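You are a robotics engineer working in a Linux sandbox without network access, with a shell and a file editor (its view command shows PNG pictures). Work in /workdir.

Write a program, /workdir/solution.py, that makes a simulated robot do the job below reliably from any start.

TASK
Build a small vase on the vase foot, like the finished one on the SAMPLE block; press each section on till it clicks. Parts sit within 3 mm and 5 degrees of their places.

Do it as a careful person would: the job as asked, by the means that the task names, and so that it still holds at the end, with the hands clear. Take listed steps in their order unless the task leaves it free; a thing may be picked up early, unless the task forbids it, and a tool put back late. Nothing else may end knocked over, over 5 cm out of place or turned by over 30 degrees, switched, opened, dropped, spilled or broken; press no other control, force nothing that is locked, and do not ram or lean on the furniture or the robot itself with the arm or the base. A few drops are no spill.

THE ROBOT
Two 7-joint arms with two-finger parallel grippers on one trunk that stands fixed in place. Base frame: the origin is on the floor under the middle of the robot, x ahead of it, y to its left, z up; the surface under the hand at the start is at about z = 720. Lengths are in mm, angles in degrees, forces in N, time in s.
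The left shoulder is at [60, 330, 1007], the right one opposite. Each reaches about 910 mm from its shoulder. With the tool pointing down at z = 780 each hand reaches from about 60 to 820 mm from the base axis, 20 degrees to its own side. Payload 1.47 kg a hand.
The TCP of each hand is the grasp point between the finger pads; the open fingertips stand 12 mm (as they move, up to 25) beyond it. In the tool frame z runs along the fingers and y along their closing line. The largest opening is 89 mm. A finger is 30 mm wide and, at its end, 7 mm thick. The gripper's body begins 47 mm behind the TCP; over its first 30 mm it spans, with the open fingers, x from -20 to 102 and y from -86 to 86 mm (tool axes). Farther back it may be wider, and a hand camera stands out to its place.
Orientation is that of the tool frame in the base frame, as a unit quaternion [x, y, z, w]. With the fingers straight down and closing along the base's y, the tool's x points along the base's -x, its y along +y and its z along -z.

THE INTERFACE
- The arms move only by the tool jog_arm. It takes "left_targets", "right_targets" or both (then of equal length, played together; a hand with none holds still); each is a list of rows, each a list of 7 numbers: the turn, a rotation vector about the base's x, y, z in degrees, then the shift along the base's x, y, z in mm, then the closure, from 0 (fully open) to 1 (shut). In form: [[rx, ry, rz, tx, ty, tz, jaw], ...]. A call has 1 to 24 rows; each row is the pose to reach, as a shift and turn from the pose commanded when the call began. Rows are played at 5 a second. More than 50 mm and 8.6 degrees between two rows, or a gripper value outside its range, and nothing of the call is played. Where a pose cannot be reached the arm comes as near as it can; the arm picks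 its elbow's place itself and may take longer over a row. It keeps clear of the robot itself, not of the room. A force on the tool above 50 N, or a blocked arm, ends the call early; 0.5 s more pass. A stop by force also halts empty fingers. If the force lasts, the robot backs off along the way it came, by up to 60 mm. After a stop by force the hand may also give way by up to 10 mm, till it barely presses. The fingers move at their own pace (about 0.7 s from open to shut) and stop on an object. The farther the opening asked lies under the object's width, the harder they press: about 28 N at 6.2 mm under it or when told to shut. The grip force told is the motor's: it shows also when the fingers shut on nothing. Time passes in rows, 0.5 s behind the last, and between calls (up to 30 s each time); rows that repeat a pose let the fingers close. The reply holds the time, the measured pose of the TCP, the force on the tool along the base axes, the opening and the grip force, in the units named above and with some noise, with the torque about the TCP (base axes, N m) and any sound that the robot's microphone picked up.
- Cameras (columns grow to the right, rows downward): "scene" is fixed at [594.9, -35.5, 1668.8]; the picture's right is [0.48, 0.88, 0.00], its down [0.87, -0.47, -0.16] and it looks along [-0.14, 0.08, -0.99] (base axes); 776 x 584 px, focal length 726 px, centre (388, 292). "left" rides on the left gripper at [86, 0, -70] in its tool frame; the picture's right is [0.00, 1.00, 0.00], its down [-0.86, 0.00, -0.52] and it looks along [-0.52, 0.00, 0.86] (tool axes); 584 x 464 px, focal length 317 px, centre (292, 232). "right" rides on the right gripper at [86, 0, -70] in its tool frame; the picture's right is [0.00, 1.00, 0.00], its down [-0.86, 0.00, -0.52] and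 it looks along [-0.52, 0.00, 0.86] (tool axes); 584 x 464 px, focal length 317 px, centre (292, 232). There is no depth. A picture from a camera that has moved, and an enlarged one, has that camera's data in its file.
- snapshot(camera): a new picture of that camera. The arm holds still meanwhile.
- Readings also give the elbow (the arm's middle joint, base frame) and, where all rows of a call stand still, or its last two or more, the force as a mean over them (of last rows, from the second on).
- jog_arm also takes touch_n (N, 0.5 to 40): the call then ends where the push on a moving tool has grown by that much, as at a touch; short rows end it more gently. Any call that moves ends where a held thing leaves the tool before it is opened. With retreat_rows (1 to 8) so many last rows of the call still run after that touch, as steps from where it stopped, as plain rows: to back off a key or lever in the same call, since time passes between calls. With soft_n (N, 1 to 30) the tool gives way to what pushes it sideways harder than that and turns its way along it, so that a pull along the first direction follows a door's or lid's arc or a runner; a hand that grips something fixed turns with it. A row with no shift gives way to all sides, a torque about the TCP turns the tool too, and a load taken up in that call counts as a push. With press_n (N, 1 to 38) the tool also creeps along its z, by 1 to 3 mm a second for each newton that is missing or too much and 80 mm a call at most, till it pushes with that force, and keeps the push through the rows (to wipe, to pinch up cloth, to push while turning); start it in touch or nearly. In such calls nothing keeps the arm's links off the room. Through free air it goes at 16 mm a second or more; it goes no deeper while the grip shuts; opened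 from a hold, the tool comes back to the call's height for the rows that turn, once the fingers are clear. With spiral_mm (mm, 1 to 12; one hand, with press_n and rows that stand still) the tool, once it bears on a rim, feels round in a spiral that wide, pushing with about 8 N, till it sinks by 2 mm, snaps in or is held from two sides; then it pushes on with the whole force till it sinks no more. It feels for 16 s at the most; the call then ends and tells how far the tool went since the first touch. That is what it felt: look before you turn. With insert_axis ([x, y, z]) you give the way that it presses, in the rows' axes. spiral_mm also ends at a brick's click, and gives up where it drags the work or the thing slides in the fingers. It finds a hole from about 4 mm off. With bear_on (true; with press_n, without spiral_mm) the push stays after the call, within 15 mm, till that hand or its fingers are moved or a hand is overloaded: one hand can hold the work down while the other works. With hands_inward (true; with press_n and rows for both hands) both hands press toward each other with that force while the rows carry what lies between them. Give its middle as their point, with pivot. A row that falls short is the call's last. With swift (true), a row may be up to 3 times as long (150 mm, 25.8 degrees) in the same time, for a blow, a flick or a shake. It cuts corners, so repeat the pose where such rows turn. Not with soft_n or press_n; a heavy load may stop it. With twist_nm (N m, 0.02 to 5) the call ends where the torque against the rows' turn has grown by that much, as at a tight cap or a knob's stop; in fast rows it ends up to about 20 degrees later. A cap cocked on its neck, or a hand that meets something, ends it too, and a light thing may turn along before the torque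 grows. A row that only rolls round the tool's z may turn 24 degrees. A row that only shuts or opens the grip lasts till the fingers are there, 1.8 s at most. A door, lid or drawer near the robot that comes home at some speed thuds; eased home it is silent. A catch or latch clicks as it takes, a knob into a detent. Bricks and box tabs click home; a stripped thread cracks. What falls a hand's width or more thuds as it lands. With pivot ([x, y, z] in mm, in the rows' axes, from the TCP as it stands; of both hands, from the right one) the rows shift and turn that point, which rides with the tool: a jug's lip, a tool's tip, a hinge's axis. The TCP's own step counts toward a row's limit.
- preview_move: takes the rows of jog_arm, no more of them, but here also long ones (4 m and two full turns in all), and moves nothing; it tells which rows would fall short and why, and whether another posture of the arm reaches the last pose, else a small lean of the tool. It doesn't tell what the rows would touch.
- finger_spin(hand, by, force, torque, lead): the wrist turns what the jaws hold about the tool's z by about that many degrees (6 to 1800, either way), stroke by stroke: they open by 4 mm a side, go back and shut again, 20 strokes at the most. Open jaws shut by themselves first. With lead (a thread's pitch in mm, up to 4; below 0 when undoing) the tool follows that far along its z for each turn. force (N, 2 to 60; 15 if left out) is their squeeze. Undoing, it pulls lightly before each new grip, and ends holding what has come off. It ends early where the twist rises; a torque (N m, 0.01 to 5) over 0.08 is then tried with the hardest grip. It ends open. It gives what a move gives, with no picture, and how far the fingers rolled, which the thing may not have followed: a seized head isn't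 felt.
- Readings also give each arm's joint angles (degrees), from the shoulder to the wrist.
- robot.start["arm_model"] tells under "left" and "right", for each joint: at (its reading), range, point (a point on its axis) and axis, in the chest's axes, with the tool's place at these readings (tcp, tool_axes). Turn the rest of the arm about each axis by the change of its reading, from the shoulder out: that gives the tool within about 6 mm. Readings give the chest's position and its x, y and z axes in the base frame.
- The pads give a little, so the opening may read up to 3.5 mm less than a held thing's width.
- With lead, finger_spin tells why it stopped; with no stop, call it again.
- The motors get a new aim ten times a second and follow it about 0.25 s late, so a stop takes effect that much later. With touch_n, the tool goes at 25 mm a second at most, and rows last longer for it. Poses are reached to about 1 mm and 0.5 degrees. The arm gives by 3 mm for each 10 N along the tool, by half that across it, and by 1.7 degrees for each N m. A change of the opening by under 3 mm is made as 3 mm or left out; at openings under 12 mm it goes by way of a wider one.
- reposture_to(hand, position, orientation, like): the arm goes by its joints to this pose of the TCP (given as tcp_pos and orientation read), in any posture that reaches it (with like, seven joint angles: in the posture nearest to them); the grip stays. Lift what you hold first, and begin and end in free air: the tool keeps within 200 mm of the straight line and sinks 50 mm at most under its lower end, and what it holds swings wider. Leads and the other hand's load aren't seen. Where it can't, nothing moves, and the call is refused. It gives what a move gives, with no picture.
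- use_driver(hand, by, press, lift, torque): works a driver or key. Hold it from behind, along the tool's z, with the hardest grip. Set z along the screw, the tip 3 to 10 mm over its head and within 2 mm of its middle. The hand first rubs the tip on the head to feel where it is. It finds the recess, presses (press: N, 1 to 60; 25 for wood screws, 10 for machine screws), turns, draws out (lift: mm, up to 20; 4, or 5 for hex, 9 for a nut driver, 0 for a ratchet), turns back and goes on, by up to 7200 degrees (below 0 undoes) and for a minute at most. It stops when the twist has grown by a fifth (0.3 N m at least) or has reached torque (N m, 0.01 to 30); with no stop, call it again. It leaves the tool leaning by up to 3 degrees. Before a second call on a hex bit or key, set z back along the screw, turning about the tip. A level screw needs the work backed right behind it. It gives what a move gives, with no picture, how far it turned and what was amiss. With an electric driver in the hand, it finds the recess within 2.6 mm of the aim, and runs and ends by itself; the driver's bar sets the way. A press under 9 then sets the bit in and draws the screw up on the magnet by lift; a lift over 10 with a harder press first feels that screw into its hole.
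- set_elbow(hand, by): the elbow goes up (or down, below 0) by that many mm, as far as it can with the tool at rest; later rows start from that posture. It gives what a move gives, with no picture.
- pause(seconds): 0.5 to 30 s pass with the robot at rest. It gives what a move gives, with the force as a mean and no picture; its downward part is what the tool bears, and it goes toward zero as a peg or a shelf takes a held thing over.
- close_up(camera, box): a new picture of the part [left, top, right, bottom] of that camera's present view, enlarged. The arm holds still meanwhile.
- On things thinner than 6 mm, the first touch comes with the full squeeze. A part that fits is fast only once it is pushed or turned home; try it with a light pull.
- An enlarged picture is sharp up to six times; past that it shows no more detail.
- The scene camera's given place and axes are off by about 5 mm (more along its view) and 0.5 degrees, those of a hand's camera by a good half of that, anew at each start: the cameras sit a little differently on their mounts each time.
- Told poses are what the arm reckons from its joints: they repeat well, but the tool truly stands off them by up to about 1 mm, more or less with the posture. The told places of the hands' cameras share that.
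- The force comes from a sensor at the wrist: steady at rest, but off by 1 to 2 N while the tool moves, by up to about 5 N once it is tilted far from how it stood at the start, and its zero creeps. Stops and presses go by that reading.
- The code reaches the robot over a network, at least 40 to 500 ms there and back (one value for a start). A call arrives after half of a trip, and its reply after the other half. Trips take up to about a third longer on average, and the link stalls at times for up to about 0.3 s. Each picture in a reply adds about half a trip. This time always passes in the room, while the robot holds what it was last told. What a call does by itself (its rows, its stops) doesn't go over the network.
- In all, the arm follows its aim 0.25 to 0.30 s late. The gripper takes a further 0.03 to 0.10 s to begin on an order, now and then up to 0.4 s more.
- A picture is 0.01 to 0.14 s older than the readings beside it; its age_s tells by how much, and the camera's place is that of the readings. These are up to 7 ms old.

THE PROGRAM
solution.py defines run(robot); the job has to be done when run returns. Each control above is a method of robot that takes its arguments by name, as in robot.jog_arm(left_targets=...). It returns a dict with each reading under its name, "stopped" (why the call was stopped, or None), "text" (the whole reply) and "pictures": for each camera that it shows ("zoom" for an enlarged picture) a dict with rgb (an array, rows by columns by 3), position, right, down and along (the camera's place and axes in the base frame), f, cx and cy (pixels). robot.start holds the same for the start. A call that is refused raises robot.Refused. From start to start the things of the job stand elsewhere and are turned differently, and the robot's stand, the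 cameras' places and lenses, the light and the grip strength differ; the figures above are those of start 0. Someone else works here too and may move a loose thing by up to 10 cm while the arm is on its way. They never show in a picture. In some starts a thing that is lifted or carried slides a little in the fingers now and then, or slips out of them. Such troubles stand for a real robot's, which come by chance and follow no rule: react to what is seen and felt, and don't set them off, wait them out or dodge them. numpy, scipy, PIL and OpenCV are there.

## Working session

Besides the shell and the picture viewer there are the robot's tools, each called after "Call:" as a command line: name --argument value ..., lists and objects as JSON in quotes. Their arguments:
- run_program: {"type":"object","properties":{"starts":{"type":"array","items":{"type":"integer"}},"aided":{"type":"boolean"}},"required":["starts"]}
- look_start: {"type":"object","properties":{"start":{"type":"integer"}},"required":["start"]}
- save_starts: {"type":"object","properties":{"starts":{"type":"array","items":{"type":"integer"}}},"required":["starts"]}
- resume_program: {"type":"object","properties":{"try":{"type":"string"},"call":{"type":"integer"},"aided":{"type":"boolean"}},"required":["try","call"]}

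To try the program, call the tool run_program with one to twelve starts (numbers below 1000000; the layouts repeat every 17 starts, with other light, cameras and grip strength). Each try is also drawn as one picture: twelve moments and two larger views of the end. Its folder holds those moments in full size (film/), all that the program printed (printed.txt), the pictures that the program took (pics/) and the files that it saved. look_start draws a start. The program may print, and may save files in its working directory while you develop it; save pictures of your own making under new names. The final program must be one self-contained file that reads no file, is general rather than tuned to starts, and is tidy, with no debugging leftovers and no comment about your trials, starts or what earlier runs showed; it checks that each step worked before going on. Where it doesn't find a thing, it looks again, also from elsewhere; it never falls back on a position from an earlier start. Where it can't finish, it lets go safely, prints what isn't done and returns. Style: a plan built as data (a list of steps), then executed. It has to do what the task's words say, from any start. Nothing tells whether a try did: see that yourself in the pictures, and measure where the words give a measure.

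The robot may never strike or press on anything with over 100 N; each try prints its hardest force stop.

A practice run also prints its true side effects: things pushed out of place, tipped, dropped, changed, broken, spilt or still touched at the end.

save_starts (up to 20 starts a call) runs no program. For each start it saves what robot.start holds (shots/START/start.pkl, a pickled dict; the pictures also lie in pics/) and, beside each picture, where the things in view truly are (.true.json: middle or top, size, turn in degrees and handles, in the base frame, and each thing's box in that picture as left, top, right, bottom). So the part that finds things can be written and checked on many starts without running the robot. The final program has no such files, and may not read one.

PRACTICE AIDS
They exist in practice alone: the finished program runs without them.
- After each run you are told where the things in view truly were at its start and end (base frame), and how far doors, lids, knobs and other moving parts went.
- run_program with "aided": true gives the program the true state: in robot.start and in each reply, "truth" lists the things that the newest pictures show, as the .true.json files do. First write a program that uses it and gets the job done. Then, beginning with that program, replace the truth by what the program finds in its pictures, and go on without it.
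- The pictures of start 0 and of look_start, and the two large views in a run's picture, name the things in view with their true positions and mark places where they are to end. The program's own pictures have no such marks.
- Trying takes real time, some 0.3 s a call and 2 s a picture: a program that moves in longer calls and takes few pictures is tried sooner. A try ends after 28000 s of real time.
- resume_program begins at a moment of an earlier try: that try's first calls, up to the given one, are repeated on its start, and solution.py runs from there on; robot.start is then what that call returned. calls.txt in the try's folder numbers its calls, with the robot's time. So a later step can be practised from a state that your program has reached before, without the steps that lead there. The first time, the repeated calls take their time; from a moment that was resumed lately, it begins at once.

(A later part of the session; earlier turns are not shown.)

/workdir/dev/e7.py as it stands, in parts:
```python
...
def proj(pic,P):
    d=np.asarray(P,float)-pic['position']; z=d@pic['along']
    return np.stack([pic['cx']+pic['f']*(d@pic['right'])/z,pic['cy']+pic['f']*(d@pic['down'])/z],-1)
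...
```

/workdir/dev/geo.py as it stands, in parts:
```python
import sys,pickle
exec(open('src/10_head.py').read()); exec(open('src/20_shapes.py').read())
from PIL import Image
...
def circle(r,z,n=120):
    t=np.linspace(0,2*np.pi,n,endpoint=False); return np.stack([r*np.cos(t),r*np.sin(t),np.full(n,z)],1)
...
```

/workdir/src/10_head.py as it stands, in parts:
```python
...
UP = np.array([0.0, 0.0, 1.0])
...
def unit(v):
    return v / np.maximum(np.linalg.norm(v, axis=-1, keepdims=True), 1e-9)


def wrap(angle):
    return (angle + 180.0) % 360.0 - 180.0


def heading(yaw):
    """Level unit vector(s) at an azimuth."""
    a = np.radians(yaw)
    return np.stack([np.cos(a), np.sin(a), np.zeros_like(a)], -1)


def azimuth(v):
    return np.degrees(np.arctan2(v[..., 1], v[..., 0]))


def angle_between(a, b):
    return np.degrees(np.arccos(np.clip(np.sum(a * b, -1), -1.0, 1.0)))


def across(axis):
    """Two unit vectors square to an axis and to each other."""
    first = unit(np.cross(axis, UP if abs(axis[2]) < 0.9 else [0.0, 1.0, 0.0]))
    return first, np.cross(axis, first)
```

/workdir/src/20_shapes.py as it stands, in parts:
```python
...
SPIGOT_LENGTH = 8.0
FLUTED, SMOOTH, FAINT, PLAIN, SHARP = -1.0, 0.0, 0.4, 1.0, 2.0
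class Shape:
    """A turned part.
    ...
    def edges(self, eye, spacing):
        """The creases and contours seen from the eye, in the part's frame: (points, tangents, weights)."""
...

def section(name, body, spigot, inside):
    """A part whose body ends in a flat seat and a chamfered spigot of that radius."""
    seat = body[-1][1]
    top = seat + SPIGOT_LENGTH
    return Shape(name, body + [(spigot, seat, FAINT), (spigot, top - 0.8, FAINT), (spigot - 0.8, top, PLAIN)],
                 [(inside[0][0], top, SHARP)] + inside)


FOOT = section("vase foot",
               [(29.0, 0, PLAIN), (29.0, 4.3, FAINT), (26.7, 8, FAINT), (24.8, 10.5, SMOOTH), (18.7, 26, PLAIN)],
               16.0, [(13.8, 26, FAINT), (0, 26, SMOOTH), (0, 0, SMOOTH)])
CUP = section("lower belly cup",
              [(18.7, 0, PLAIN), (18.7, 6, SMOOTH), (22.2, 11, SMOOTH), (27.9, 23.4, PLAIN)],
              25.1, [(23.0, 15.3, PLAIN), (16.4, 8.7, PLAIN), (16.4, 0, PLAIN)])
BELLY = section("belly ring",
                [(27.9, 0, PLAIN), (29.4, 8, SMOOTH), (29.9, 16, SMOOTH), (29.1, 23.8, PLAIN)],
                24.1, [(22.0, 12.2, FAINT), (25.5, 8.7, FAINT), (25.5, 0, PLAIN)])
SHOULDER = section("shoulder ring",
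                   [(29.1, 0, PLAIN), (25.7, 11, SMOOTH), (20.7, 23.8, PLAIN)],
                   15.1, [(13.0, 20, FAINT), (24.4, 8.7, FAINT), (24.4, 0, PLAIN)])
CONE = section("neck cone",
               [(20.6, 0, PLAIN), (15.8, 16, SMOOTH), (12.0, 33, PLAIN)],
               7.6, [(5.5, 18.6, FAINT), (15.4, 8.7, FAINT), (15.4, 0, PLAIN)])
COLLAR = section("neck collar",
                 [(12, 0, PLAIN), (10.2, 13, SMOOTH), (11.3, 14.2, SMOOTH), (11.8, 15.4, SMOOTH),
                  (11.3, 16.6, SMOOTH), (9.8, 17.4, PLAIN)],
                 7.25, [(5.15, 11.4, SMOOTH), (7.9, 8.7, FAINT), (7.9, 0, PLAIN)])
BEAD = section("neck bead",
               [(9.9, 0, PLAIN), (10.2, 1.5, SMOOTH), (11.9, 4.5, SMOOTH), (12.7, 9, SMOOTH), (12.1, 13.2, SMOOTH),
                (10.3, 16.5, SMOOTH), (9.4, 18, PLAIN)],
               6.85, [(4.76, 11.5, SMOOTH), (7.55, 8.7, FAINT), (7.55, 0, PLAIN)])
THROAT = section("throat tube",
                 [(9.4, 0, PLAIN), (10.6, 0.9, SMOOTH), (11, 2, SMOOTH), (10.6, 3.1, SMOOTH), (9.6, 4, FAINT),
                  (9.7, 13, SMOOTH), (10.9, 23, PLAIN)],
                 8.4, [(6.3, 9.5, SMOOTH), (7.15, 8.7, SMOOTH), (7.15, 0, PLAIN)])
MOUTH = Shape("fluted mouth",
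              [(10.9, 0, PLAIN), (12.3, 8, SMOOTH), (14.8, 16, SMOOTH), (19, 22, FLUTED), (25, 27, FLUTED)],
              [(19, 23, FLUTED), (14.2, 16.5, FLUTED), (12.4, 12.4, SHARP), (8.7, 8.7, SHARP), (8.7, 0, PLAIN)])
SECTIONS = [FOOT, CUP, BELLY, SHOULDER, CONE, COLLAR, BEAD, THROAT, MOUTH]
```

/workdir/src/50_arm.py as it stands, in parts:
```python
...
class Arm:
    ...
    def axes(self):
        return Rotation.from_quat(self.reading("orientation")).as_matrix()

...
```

View /workdir/v/a.png

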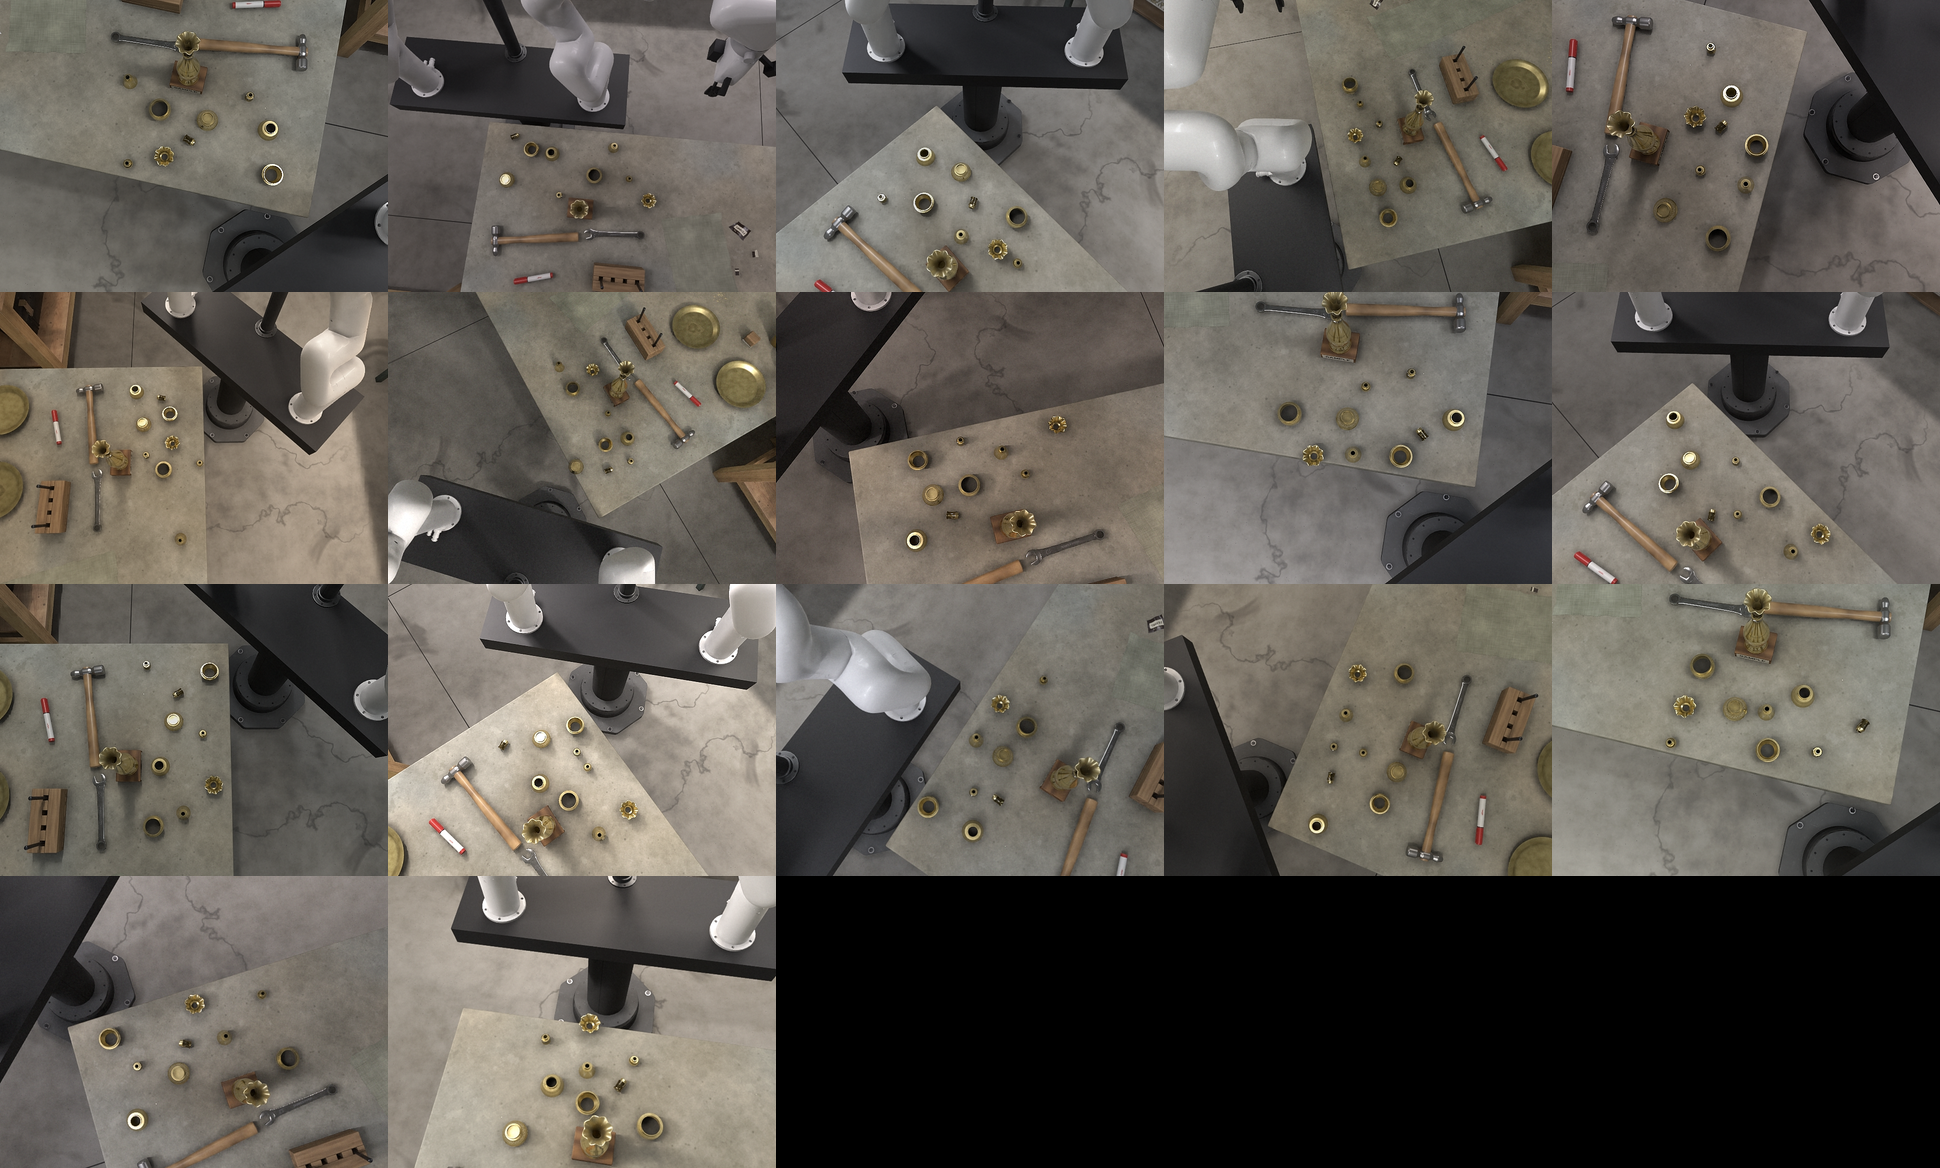

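View /workdir/v/b.png

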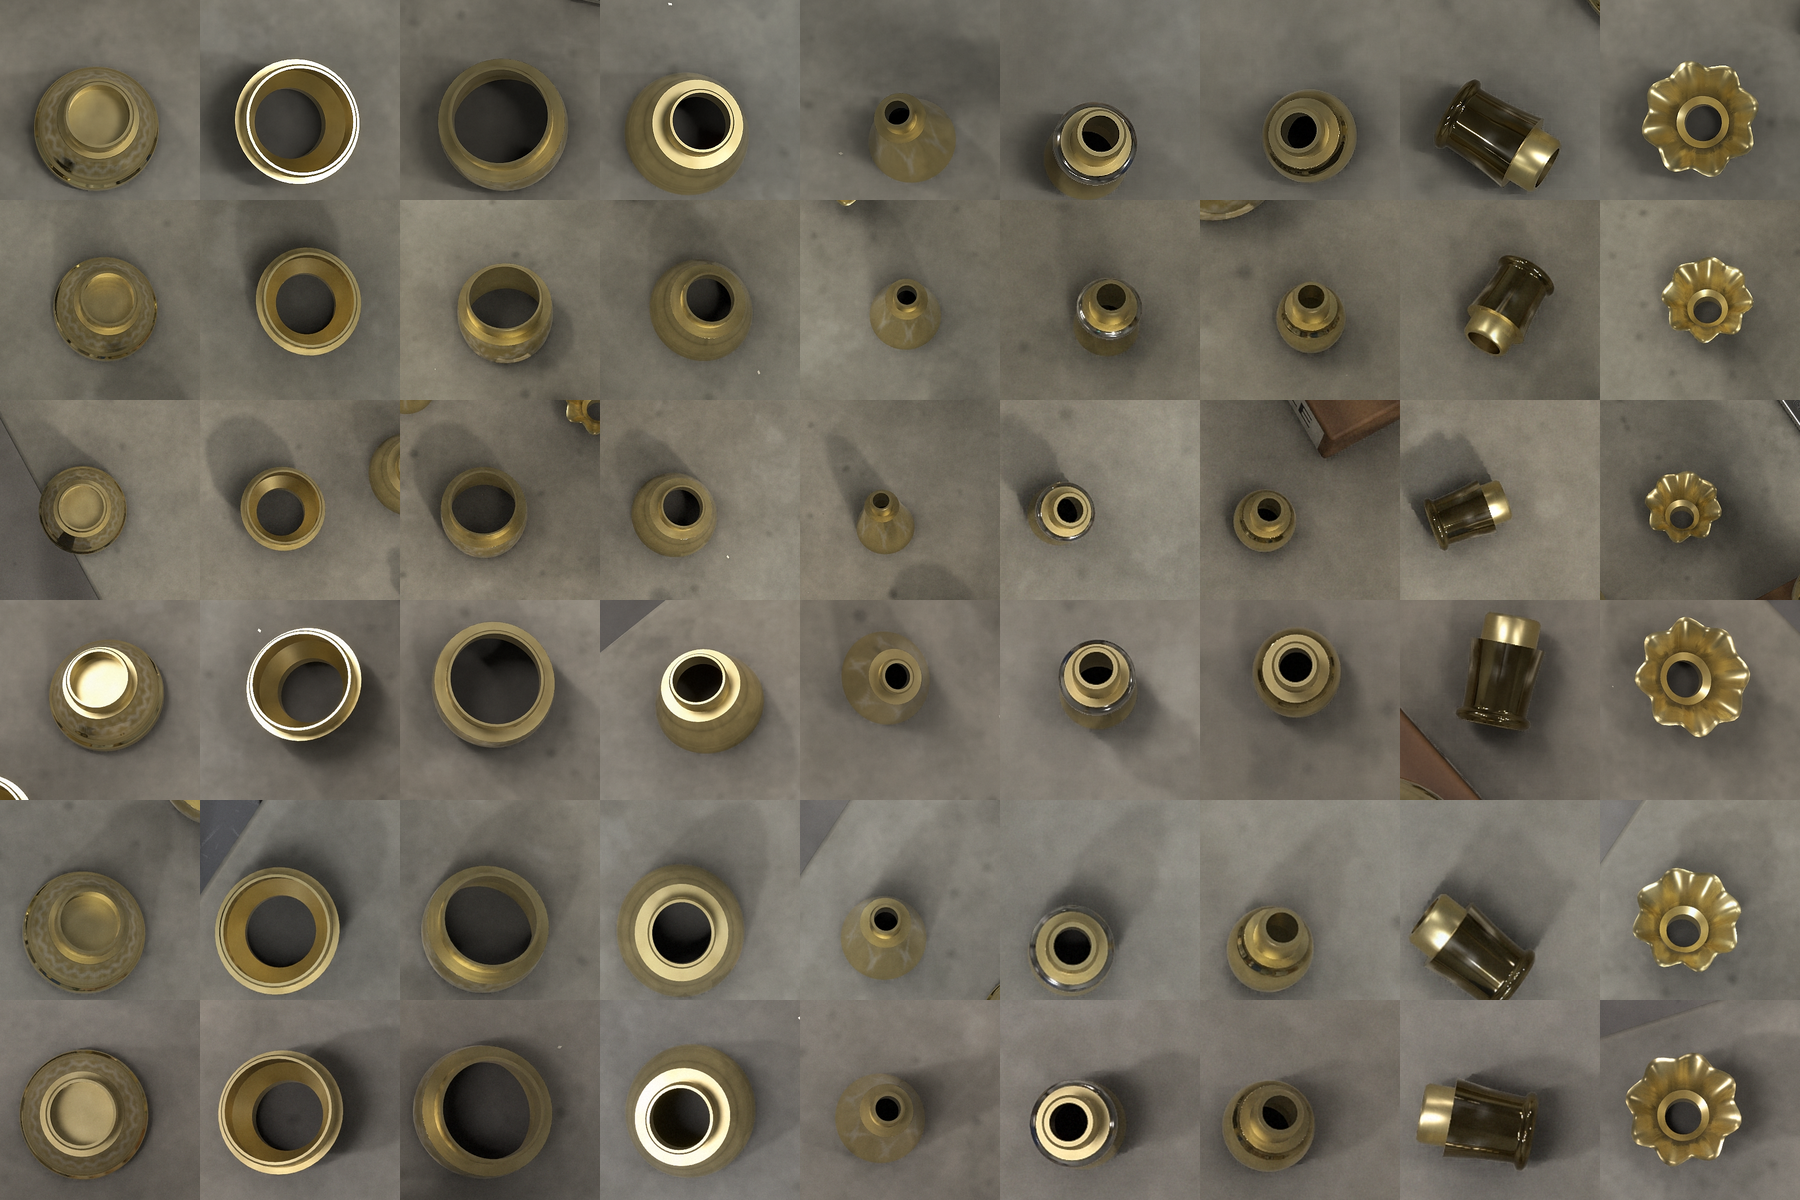

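```bash
cd /workdir && cat > dev/col.py <<'EOF'
import pickle,cv2,numpy as np
from PIL import Image
D=pickle.load(open('data/survey.pkl','rb'))
def tints(rgb):
    im=np.log(cv2.GaussianBlur(rgb.astype(np.float32),(0,0),1.0)+12)
    t=np.stack([im[...,0]-im[...,1],im[...,1]-im[...,2]],-1)
    small=np.clip(cv2.resize(t,None,fx=.25,fy=.25,interpolation=cv2.INTER_AREA)*200+128,0,255).astype(np.uint8)
    bg=np.stack([cv2.medianBlur(np.ascontiguousarray(small[...,c]),45) for c in range(2)],-1)
    return t-(cv2.resize(bg.astype(np.float32),t.shape[1::-1])-127.5)/200
ims=[]
for s in (17,18,20,22,23,24,28,29,33):
    rgb=D[s][0]['rgb']; t=tints(rgb); red,yel=t[...,0],t[...,1]
    brass=(yel>.16)&(red<.45*yel+.01)
    wood=(red>.13)&(red>.6*yel)
    o=(rgb*.5).astype(np.uint8); o[brass]=(255,255,0); o[wood]=(255,0,0); ims.append(cv2.resize(o,None,fx=.8,fy=.8,interpolation=cv2.INTER_AREA))
Image.fromarray(np.vstack([np.hstack(ims[i:i+3]) for i in (0,3,6)])).save('v/a.png')
EOF
python3 dev/col.py
```

```text
(no output)
```

View /workdir/v/a.png

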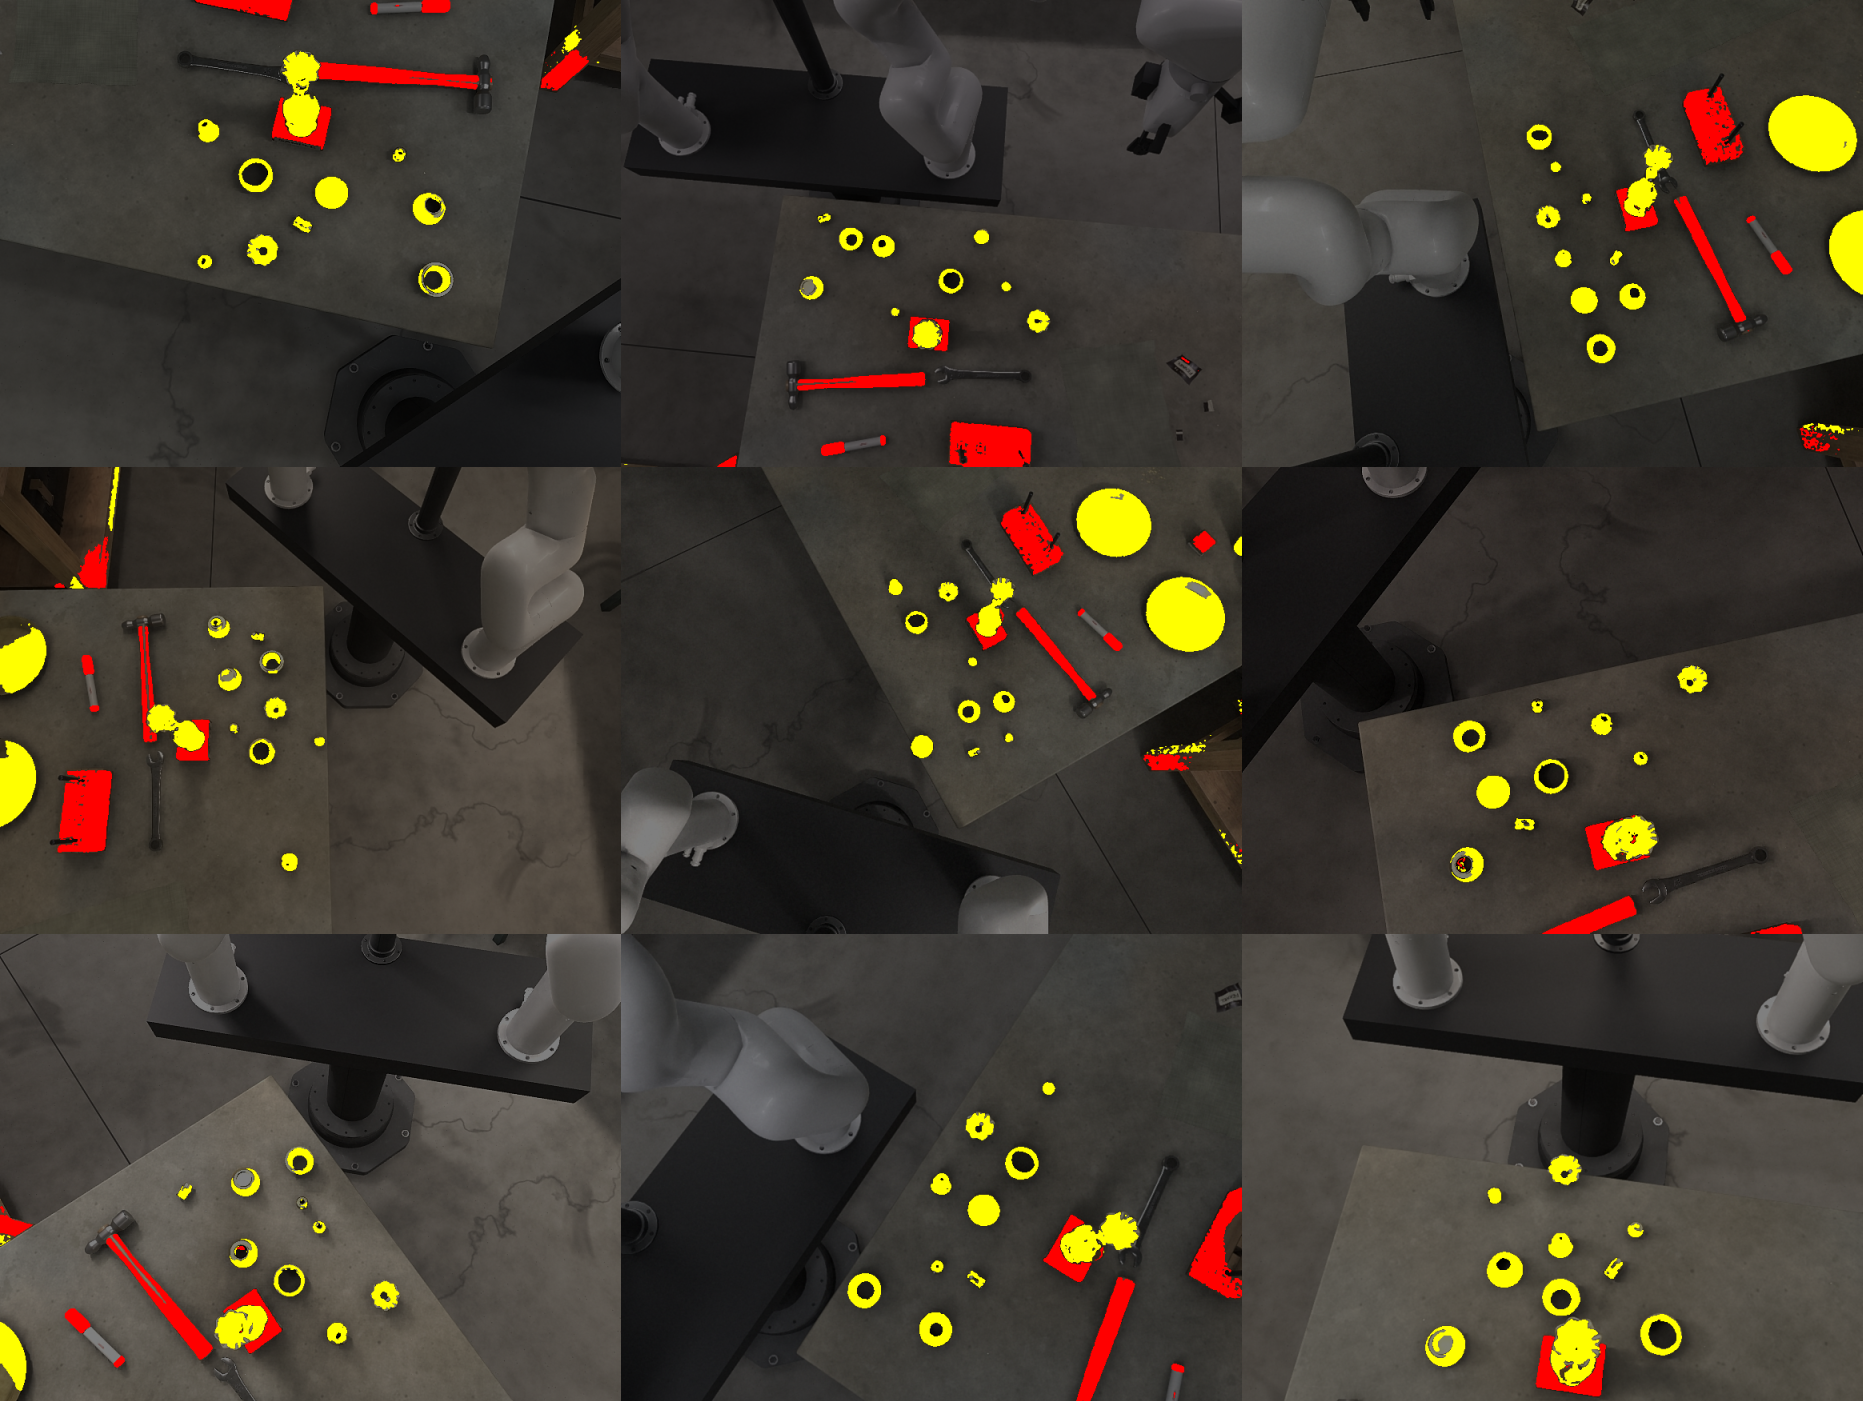

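```bash
cd /workdir && python3 - <<'EOF'
s=open('src/20_shapes.py').read()
a=s.index('def section(')
s=s[:a]+'''def section(name, body, spigot, inside):
    """A part whose body ends in a flat seat and a chamfered spigot of that radius."""
    seat = body[-1][1]
    top = seat + SPIGOT_LENGTH
    return Shape(name, body + [(spigot, seat, FAINT), (spigot, top - 0.85, FAINT), (spigot - 0.78, top, PLAIN)],
                 [(inside[0][0], top, SHARP)] + inside)


FOOT = section("vase foot",
               [(28.7, 0, PLAIN), (29.0, 4.4, FAINT), (27.1, 7.3, FAINT), (24.5, 10.5, SMOOTH), (18.65, 25.8, PLAIN)],
               15.85, [(13.76, 25, FAINT), (0, 25, SMOOTH), (0, 0, SMOOTH)])
CUP = section("lower belly cup",
              [(18.6, 0, PLAIN), (18.9, 5.9, SMOOTH), (22.3, 11, SMOOTH), (27.75, 23.1, PLAIN)],
              25.0, [(23.0, 16.2, PLAIN), (16.2, 8.8, PLAIN), (16.2, 0, PLAIN)])
BELLY = section("belly ring",
                [(27.75, 0, PLAIN), (29.35, 8.3, SMOOTH), (29.7, 15.7, SMOOTH), (28.85, 23.7, PLAIN)],
                23.8, [(21.8, 13, FAINT), (25.4, 8.7, FAINT), (25.4, 0, PLAIN)])
SHOULDER = section("shoulder ring",
                   [(28.85, 0, PLAIN), (25.65, 10.5, SMOOTH), (20.6, 23.8, PLAIN)],
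                   15.0, [(12.96, 21, FAINT), (24.2, 8.7, FAINT), (24.2, 0, PLAIN)])
CONE = section("neck cone",
               [(20.45, 0, PLAIN), (15.65, 16, SMOOTH), (11.85, 32.7, PLAIN)],
               7.54, [(5.52, 18.6, FAINT), (15.3, 8.7, FAINT), (15.3, 0, PLAIN)])
COLLAR = section("neck collar",
                 [(11.95, 0, PLAIN), (10.1, 13.2, SMOOTH), (11.4, 14.1, SMOOTH), (11.7, 15.6, SMOOTH),
                  (11.15, 16.8, SMOOTH), (9.83, 17.5, PLAIN)],
                 7.22, [(5.14, 11.4, SMOOTH), (7.85, 8.7, FAINT), (7.85, 0, PLAIN)])
BEAD = section("neck bead",
               [(9.8, 0, PLAIN), (10.3, 1.4, SMOOTH), (11.85, 4.6, SMOOTH), (12.74, 8.9, SMOOTH),
                (11.85, 13.5, SMOOTH), (10.3, 16.5, SMOOTH), (9.5, 17.8, PLAIN)],
               6.78, [(4.78, 11.5, SMOOTH), (7.5, 8.7, FAINT), (7.5, 0, PLAIN)])
THROAT = section("throat tube",
                 [(9.3, 0, PLAIN), (10.5, 1, SMOOTH), (11.1, 2.1, SMOOTH), (10.7, 3.1, SMOOTH), (9.4, 3.8, FAINT),
                  (9.5, 12.8, SMOOTH), (10.8, 22.8, PLAIN)],
                 8.35, [(6.3, 9.5, SMOOTH), (7.1, 8.7, SMOOTH), (7.1, 0, PLAIN)])
MOUTH = Shape("fluted mouth",
              [(10.8, 0, PLAIN), (12.25, 8, SMOOTH), (14.8, 16, SMOOTH), (19, 22, FLUTED), (25, 27, FLUTED)],
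              [(19, 23, FLUTED), (14.2, 16.5, FLUTED), (11.9, 11.6, SHARP), (8.65, 8.7, SHARP), (8.65, 0, PLAIN)])
SECTIONS = [FOOT, CUP, BELLY, SHOULDER, CONE, COLLAR, BEAD, THROAT, MOUTH]


@dataclass
class Part:
    """A shape somewhere: `base` is the middle of its underside and `axis` points to its top."""
    shape: Shape
    base: np.ndarray
    axis: np.ndarray = field(default_factory=UP.copy)

    @property
    def frame(self):
        return np.stack([*across(self.axis), self.axis], 1)

    @property
    def middle(self):
        return self.at(self.shape.height / 2)

    @property
    def top(self):
        return self.at(self.shape.height)

    @property
    def lean(self):
        return angle_between(self.axis, UP)

    def at(self, height):
        return self.base + self.axis * height

    def moved(self, shift, turn=(0.0, 0.0, 0.0)):
        """The part shifted, and turned about its middle by a rotation vector."""
        axis = Rotation.from_rotvec(turn, degrees=True).apply(self.axis)
        return Part(self.shape, self.middle + shift - axis * self.shape.height / 2, axis)

    def skin(self):
        """Points all over the outside."""
        r, z = self.shape.outer.T[..., None, None]
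        return (self.base + (r * heading(np.arange(0.0, 360, 15)) + z * UP) @ self.frame.T).reshape(-1, 3)

    def hides(self, points, eye):
        return self.shape.hides((points - self.base) @ self.frame, (eye - self.base) @ self.frame)


'''
open('src/20_shapes.py','w').write(s)
EOF
cat > src/30_vision.py <<'EOF'
# ---------------------------------------------------------------------------
# Finding parts in pictures by their edges
# ---------------------------------------------------------------------------

class View:
    """A picture, the camera's place (`eye`) and axes, and a point at the distance that matters."""

    def __init__(self, picture, eye, axes, focus):
        self.rgb = np.asarray(picture["rgb"], np.float32)
        self.f, self.centre = picture["f"], np.array([picture["cx"], picture["cy"]]) - 0.5
        self.size = np.array(self.rgb.shape[1::-1])
        self.eye, self.axes = eye, axes
        self.scale = self.f / ((focus - eye) @ axes[:, 2])
        self.screens = []
        self.fields = {}

    def project(self, points):
        seen = (points - self.eye) @ self.axes
        return self.centre + self.f * seen[..., :2] / seen[..., 2:]

    def cast(self, pixels, through, normal=UP):
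        """Where the rays of pixels meet a plane."""
        rays = (pixels - self.centre) / self.f @ self.axes[:, :2].T + self.axes[:, 2]
        return self.eye + rays * ((through - self.eye) @ normal / (rays @ normal))[..., None]

    def edge_field(self, shrink):
        """Per pixel of the shrunk picture: how clear an edge is there, as a vector at twice its normal's angle."""
        if shrink not in self.fields:
            image = cv2.resize(self.rgb, None, fx=shrink, fy=shrink, interpolation=cv2.INTER_AREA)
            image = cv2.GaussianBlur(image, (0, 0), 1.1)
            gx, gy = cv2.Sobel(image, -1, 1, 0) / 8, cv2.Sobel(image, -1, 0, 1) / 8
            doubled = np.stack([(gx * gx - gy * gy).sum(2), 2 * (gx * gy).sum(2)], 2)
            strongest = cv2.dilate((gx * gx + gy * gy).sum(2), np.ones((5, 5), np.uint8))
            doubled /= strongest[..., None] + (0.03 * image.mean()) ** 2
            self.fields[shrink] = doubled - 0.7 * cv2.GaussianBlur(doubled, (0, 0), 4.0)
        return self.fields[shrink]

    def edges_of(self, part, spacing=0.8):
        """The part's edges that show in this view: (points, normals in the picture, weights)."""
        frame = part.frame
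        points, tangents, weights = part.shape.edges((self.eye - part.base) @ frame, spacing)
        points, tangents = part.base + points @ frame.T, tangents @ frame.T
        along = self.project(points + 0.01 * tangents) - self.project(points)
        weights = weights * np.minimum(np.linalg.norm(along, axis=1) / (0.01 * self.scale), 1)
        seen = np.ones(len(points), bool)
        for screen in self.screens:
            seen[seen] = ~screen.hides(points[seen], self.eye)
        return points[seen], (unit(along) @ [[0, -1], [1, 0]])[seen], weights[seen]

    def edge_strength(self, pixels, normals, shrink):
        at = (pixels[..., ::-1] + 0.5) * shrink - 0.5
        field_, doubled = self.edge_field(shrink), doubled_angle(normals)
        return sum(ndimage.map_coordinates(field_[..., k], np.moveaxis(at, -1, 0), order=1) * doubled[..., k]
                   for k in range(2))

    def shrink_to(self, pixels_per_mm):
        return min(1.0, pixels_per_mm / self.scale)


def doubled_angle(normals):
    x, y = normals[..., 0], normals[..., 1]
    return np.stack([x * x - y * y, 2 * x * y], -1)


def match(view, part, reach, normal=UP):
    """Slides a part's edges over the picture, in a plane and by up to `reach`: (score, the part where they fit best)."""
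    shrink = view.shrink_to(2.5)
    points, normals, weights = view.edges_of(part, 1.0)
    if weights.sum() < 10:
        return 0.0, part
    pixels = np.round((view.project(points) + 0.5) * shrink - 0.5).astype(int)
    corner, room = pixels.min(0), int(reach * view.scale * shrink) + 1
    pattern = np.zeros((*(pixels.max(0) - corner + 1)[::-1], 2), np.float32)
    np.add.at(pattern, tuple((pixels - corner).T[::-1]), doubled_angle(normals) * weights[:, None] / weights.sum())
    window = cv2.warpAffine(view.edge_field(shrink), np.hstack([np.eye(2), (room - corner)[:, None]]),
                            tuple(int(n) + 2 * room for n in pattern.shape[1::-1]), flags=cv2.INTER_NEAREST)
    _, score, _, best = cv2.minMaxLoc(cv2.matchTemplate(window, pattern, cv2.TM_CCORR))
    place = view.cast(view.project(part.middle) + (np.array(best) - room) / shrink, part.middle, normal)
    return score, part.moved(place - part.middle)


def snap_edges(view, part, reach):
    """Pairs a part's edge points with the picture's edges nearby: (points, normals, pixels, weights in 1/mm)."""
    points, normals, weights = view.edges_of(part)
    pixels, shrink = view.project(points), view.shrink_to(min(3.0 / reach, 7.0))
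    offsets = np.linspace(-1, 1, 21) * max(reach * view.scale, 1.5)
    strength = view.edge_strength(pixels[:, None] + normals[:, None] * offsets[:, None], normals[:, None], shrink)
    best = (strength * (1 - 0.3 * np.linspace(-1, 1, 21) ** 2)).argmax(1)
    peak = strength[np.arange(len(best)), best]
    around = np.maximum(strength - 0.7 * peak[:, None], 0) * (np.abs(np.arange(21) - best[:, None]) < 5)
    offset = around @ offsets / (around.sum(1) + 1e-9)
    weights = np.sqrt(weights * np.clip(peak - 0.1, 0, 1) * (best > 0) * (best < 20)) / view.scale
    return points, normals, pixels + normals * offset[:, None], weights


def clarity(view, part):
    """How well the picture bears out a part's edges, from 0 to about 0.7."""
    points, normals, weights = view.edges_of(part)
    pixels = view.project(points)[:, None] + normals[:, None] * np.array([-0.6, 0, 0.6])[:, None]
    strength = view.edge_strength(pixels, normals[:, None], view.shrink_to(5.0)).max(1)
    return strength @ weights / (weights.sum() + 5)


def refine(views, part, slack, reaches=(1.0, 0.6, 0.4), frame=np.eye(3)):
    """Fits a part to the edges in the views.

    `slack` tells how far it may be off: three shifts and three turns, along the columns of `frame`.
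    """
    change, fitted = np.zeros(6), part

    def placed(change):
        return part.moved(frame @ (change[:3] * slack[:3]), frame @ (change[3:] * slack[3:]))

    for reach in reaches:
        pairs = [snap_edges(view, fitted, reach) for view in views]

        def misses(step):
            turn = Rotation.from_rotvec(frame @ ((step - change)[3:] * slack[3:]), degrees=True)
            middle = placed(step).middle
            return np.concatenate([
                np.sum((view.project(middle + turn.apply(points - fitted.middle)) - pixels) * normals, 1) * weights
                for view, (points, normals, pixels, weights) in zip(views, pairs)] + [0.3 * step])

        change = least_squares(misses, change, loss="soft_l1", f_scale=0.1, max_nfev=6).x
        fitted = placed(change)
    return fitted


EOF
cat > dev/lib.py <<'EOF'
import sys,pickle,time,glob,json
from PIL import Image
for f in sorted(glob.glob('src/*.py')): exec(compile(open(f).read(),f,'exec'))
np.set_printoptions(precision=2,suppress=True,linewidth=170)
S={s.name:s for s in SECTIONS}
def plainview(p,focus): return View(p,np.array(p['position'],float),np.stack([p['right'],p['down'],p['along']],1),np.array(focus,float))
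def overlay(view,parts,size=400):
    im=view.rgb.astype(np.uint8).copy(); allp=[]
    for part in parts:
        uv=view.project(view.edges_of(part,1.0)[0]); allp.append(uv)
    uv=np.concatenate(allp); c=(uv.min(0)+uv.max(0))/2; h=(uv.max(0)-uv.min(0)).max()*.62; k=size/2/h
    im=cv2.warpAffine(im,np.array([[k,0,size/2-k*c[0]],[0,k,size/2-k*c[1]]]),(size,size),flags=cv2.INTER_CUBIC)
    for u in (uv-c)*k+size/2: cv2.circle(im,tuple(int(x) for x in np.round(u*16)),14,(255,0,0),-1,cv2.LINE_AA,4)
    return im
def sheet(ims,f,k=4):
    ims=list(ims)
    while len(ims)%k: ims.append(ims[0]*0)
    Image.fromarray(np.vstack([np.hstack(ims[i:i+k]) for i in range(0,len(ims),k)])).save(f)
EOF
cat > dev/t1.py <<'EOF'
exec(open('dev/lib.py').read())
D=pickle.load(open('data/survey.pkl','rb'))
names=list(S); M=np.zeros((len(D),9,9)); Q=M.copy(); t0=time.time()
for a,s in enumerate(sorted(D)):
    sc,out,T=D[s]
    for i,n in enumerate(names):
        c=np.array(T[n]['centre']); v=plainview(out[n],c)
        for j,sh in enumerate(SECTIONS):
            if sh is THROAT and n=='throat tube':
                m,p=max((match(v,Part(sh,np.array([c[0],c[1],731])-heading(az)*15.4,heading(az)),25) for az in np.arange(0,360,10.)),key=lambda x:x[0])
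                p=refine([v],p,np.array([3,3,15,0,0,10.]))
                print(s,wrap(azimuth(p.axis)-T[n]['yaw']-90).round(1),end='; ')
            else:
                m,p=match(v,Part(sh,np.array([c[0],c[1],720.])),25)
                p=refine([v],p,np.array([3,3,15,0,0,0.]))
            M[a,i,j]=m; Q[a,i,j]=clarity(v,p)
print(time.time()-t0)
for X in (M,Q):
    print('true min',X[:,range(9),range(9)].min(0),'mean',X[:,range(9),range(9)].mean(0)); Y=X.copy(); Y[:,range(9),range(9)]=0; print(Y.max(0)); print('margin',(X[:,range(9),range(9)]-Y.max(2)).min(0))
EOF
python3 dev/t1.py
```

```text
17 14.2; 18 169.0; 19 165.9; 20 93.9; 21 13.1; 22 10.4; 23 98.5; 24 168.7; 25 166.8; 26 -123.3; 27 167.7; 28 168.4; 29 165.0; 30 13.0; 31 169.1; 32 13.3; 33 167.8; 75.4900312423706
true min [0.16 0.24 0.16 0.26 0.31 0.26 0.3  0.17 0.32] mean [0.26 0.37 0.29 0.39 0.37 0.34 0.36 0.24 0.48]
[[0.   0.13 0.14 0.2  0.13 0.12 0.11 0.13 0.17]
 [0.16 0.   0.18 0.18 0.1  0.08 0.1  0.08 0.12]
 [0.16 0.16 0.   0.19 0.11 0.08 0.08 0.09 0.11]
 [0.2  0.14 0.16 0.   0.18 0.1  0.17 0.15 0.19]
 [0.08 0.07 0.09 0.08 0.   0.24 0.17 0.2  0.33]
 [0.08 0.04 0.04 0.08 0.18 0.   0.28 0.21 0.26]
 [0.09 0.06 0.06 0.1  0.14 0.25 0.   0.19 0.26]
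 [0.08 0.05 0.06 0.08 0.09 0.09 0.1  0.   0.13]
 [0.07 0.08 0.07 0.1  0.18 0.17 0.14 0.15 0.  ]]
margin [-0.    0.11 -0.03  0.09  0.01  0.04  0.05  0.06  0.19]
true min [0.37 0.49 0.38 0.41 0.4  0.37 0.39 0.12 0.52] mean [0.43 0.56 0.47 0.53 0.47 0.48 0.48 0.34 0.63]
[[0.   0.2  0.27 0.31 0.17 0.16 0.14 0.15 0.21]
 [0.18 0.   0.24 0.23 0.14 0.12 0.14 0.13 0.14]
 [0.22 0.25 0.   0.24 0.15 0.11 0.11 0.11 0.14]
 [0.3  0.2  0.2  0.   0.31 0.15 0.23 0.17 0.26]
 [0.1  0.11 0.11 0.14 0.   0.35 0.27 0.3  0.46]
 [0.12 0.08 0.08 0.13 0.28 0.   0.47 0.37 0.38]
 [0.13 0.1  0.08 0.14 0.23 0.54 0.   0.32 0.33]
 [0.11 0.08 0.08 0.11 0.11 0.12 0.13 0.   0.17]
 [0.1  0.1  0.1  0.14 0.24 0.22 0.19 0.2  0.  ]]
margin [ 0.09  0.27  0.2   0.16  0.07  0.02 -0.    0.02  0.35]
```

```bash
cd /workdir && cat > dev/t2.py <<'EOF'
exec(open('dev/lib.py').read())
D=pickle.load(open('data/survey.pkl','rb')); ims=[]
for s in sorted(D)[:15]:
    sc,out,T=D[s]; n='throat tube'; sh=THROAT
    c=np.array(T[n]['centre']); v=plainview(out[n],c)
    m,p=max((match(v,Part(sh,np.array([c[0],c[1],731])-heading(az)*15.4,heading(az)),25) for az in np.arange(0,360,10.)),key=lambda x:x[0])
    p=refine([v],p,np.array([3,3,15,0,0,10.])); ims.append(overlay(v,[p],360)); print(s,azimuth(p.axis).round(),T[n]['yaw'],T[n]['tilt'],clarity(v,p).round(2))
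sheet(ims,'v/a.png',5)
EOF
python3 dev/t2.py
```

```text
17 -153.0 103.0 87 0.27
18 116.0 -143.0 87 0.41
19 -16.0 88.0 87 0.45
20 -130.0 46.0 86 0.24
21 -161.0 96.0 87 0.35
22 -58.0 -158.0 87 0.32
23 32.0 -157.0 87 0.24
24 30.0 131.0 87 0.39
25 2.0 105.0 87 0.38
26 -43.0 -10.0 86 0.12
27 -11.0 91.0 87 0.39
28 160.0 -98.0 87 0.42
29 173.0 -82.0 87 0.26
30 -123.0 134.0 87 0.39
31 111.0 -148.0 87 0.39
```

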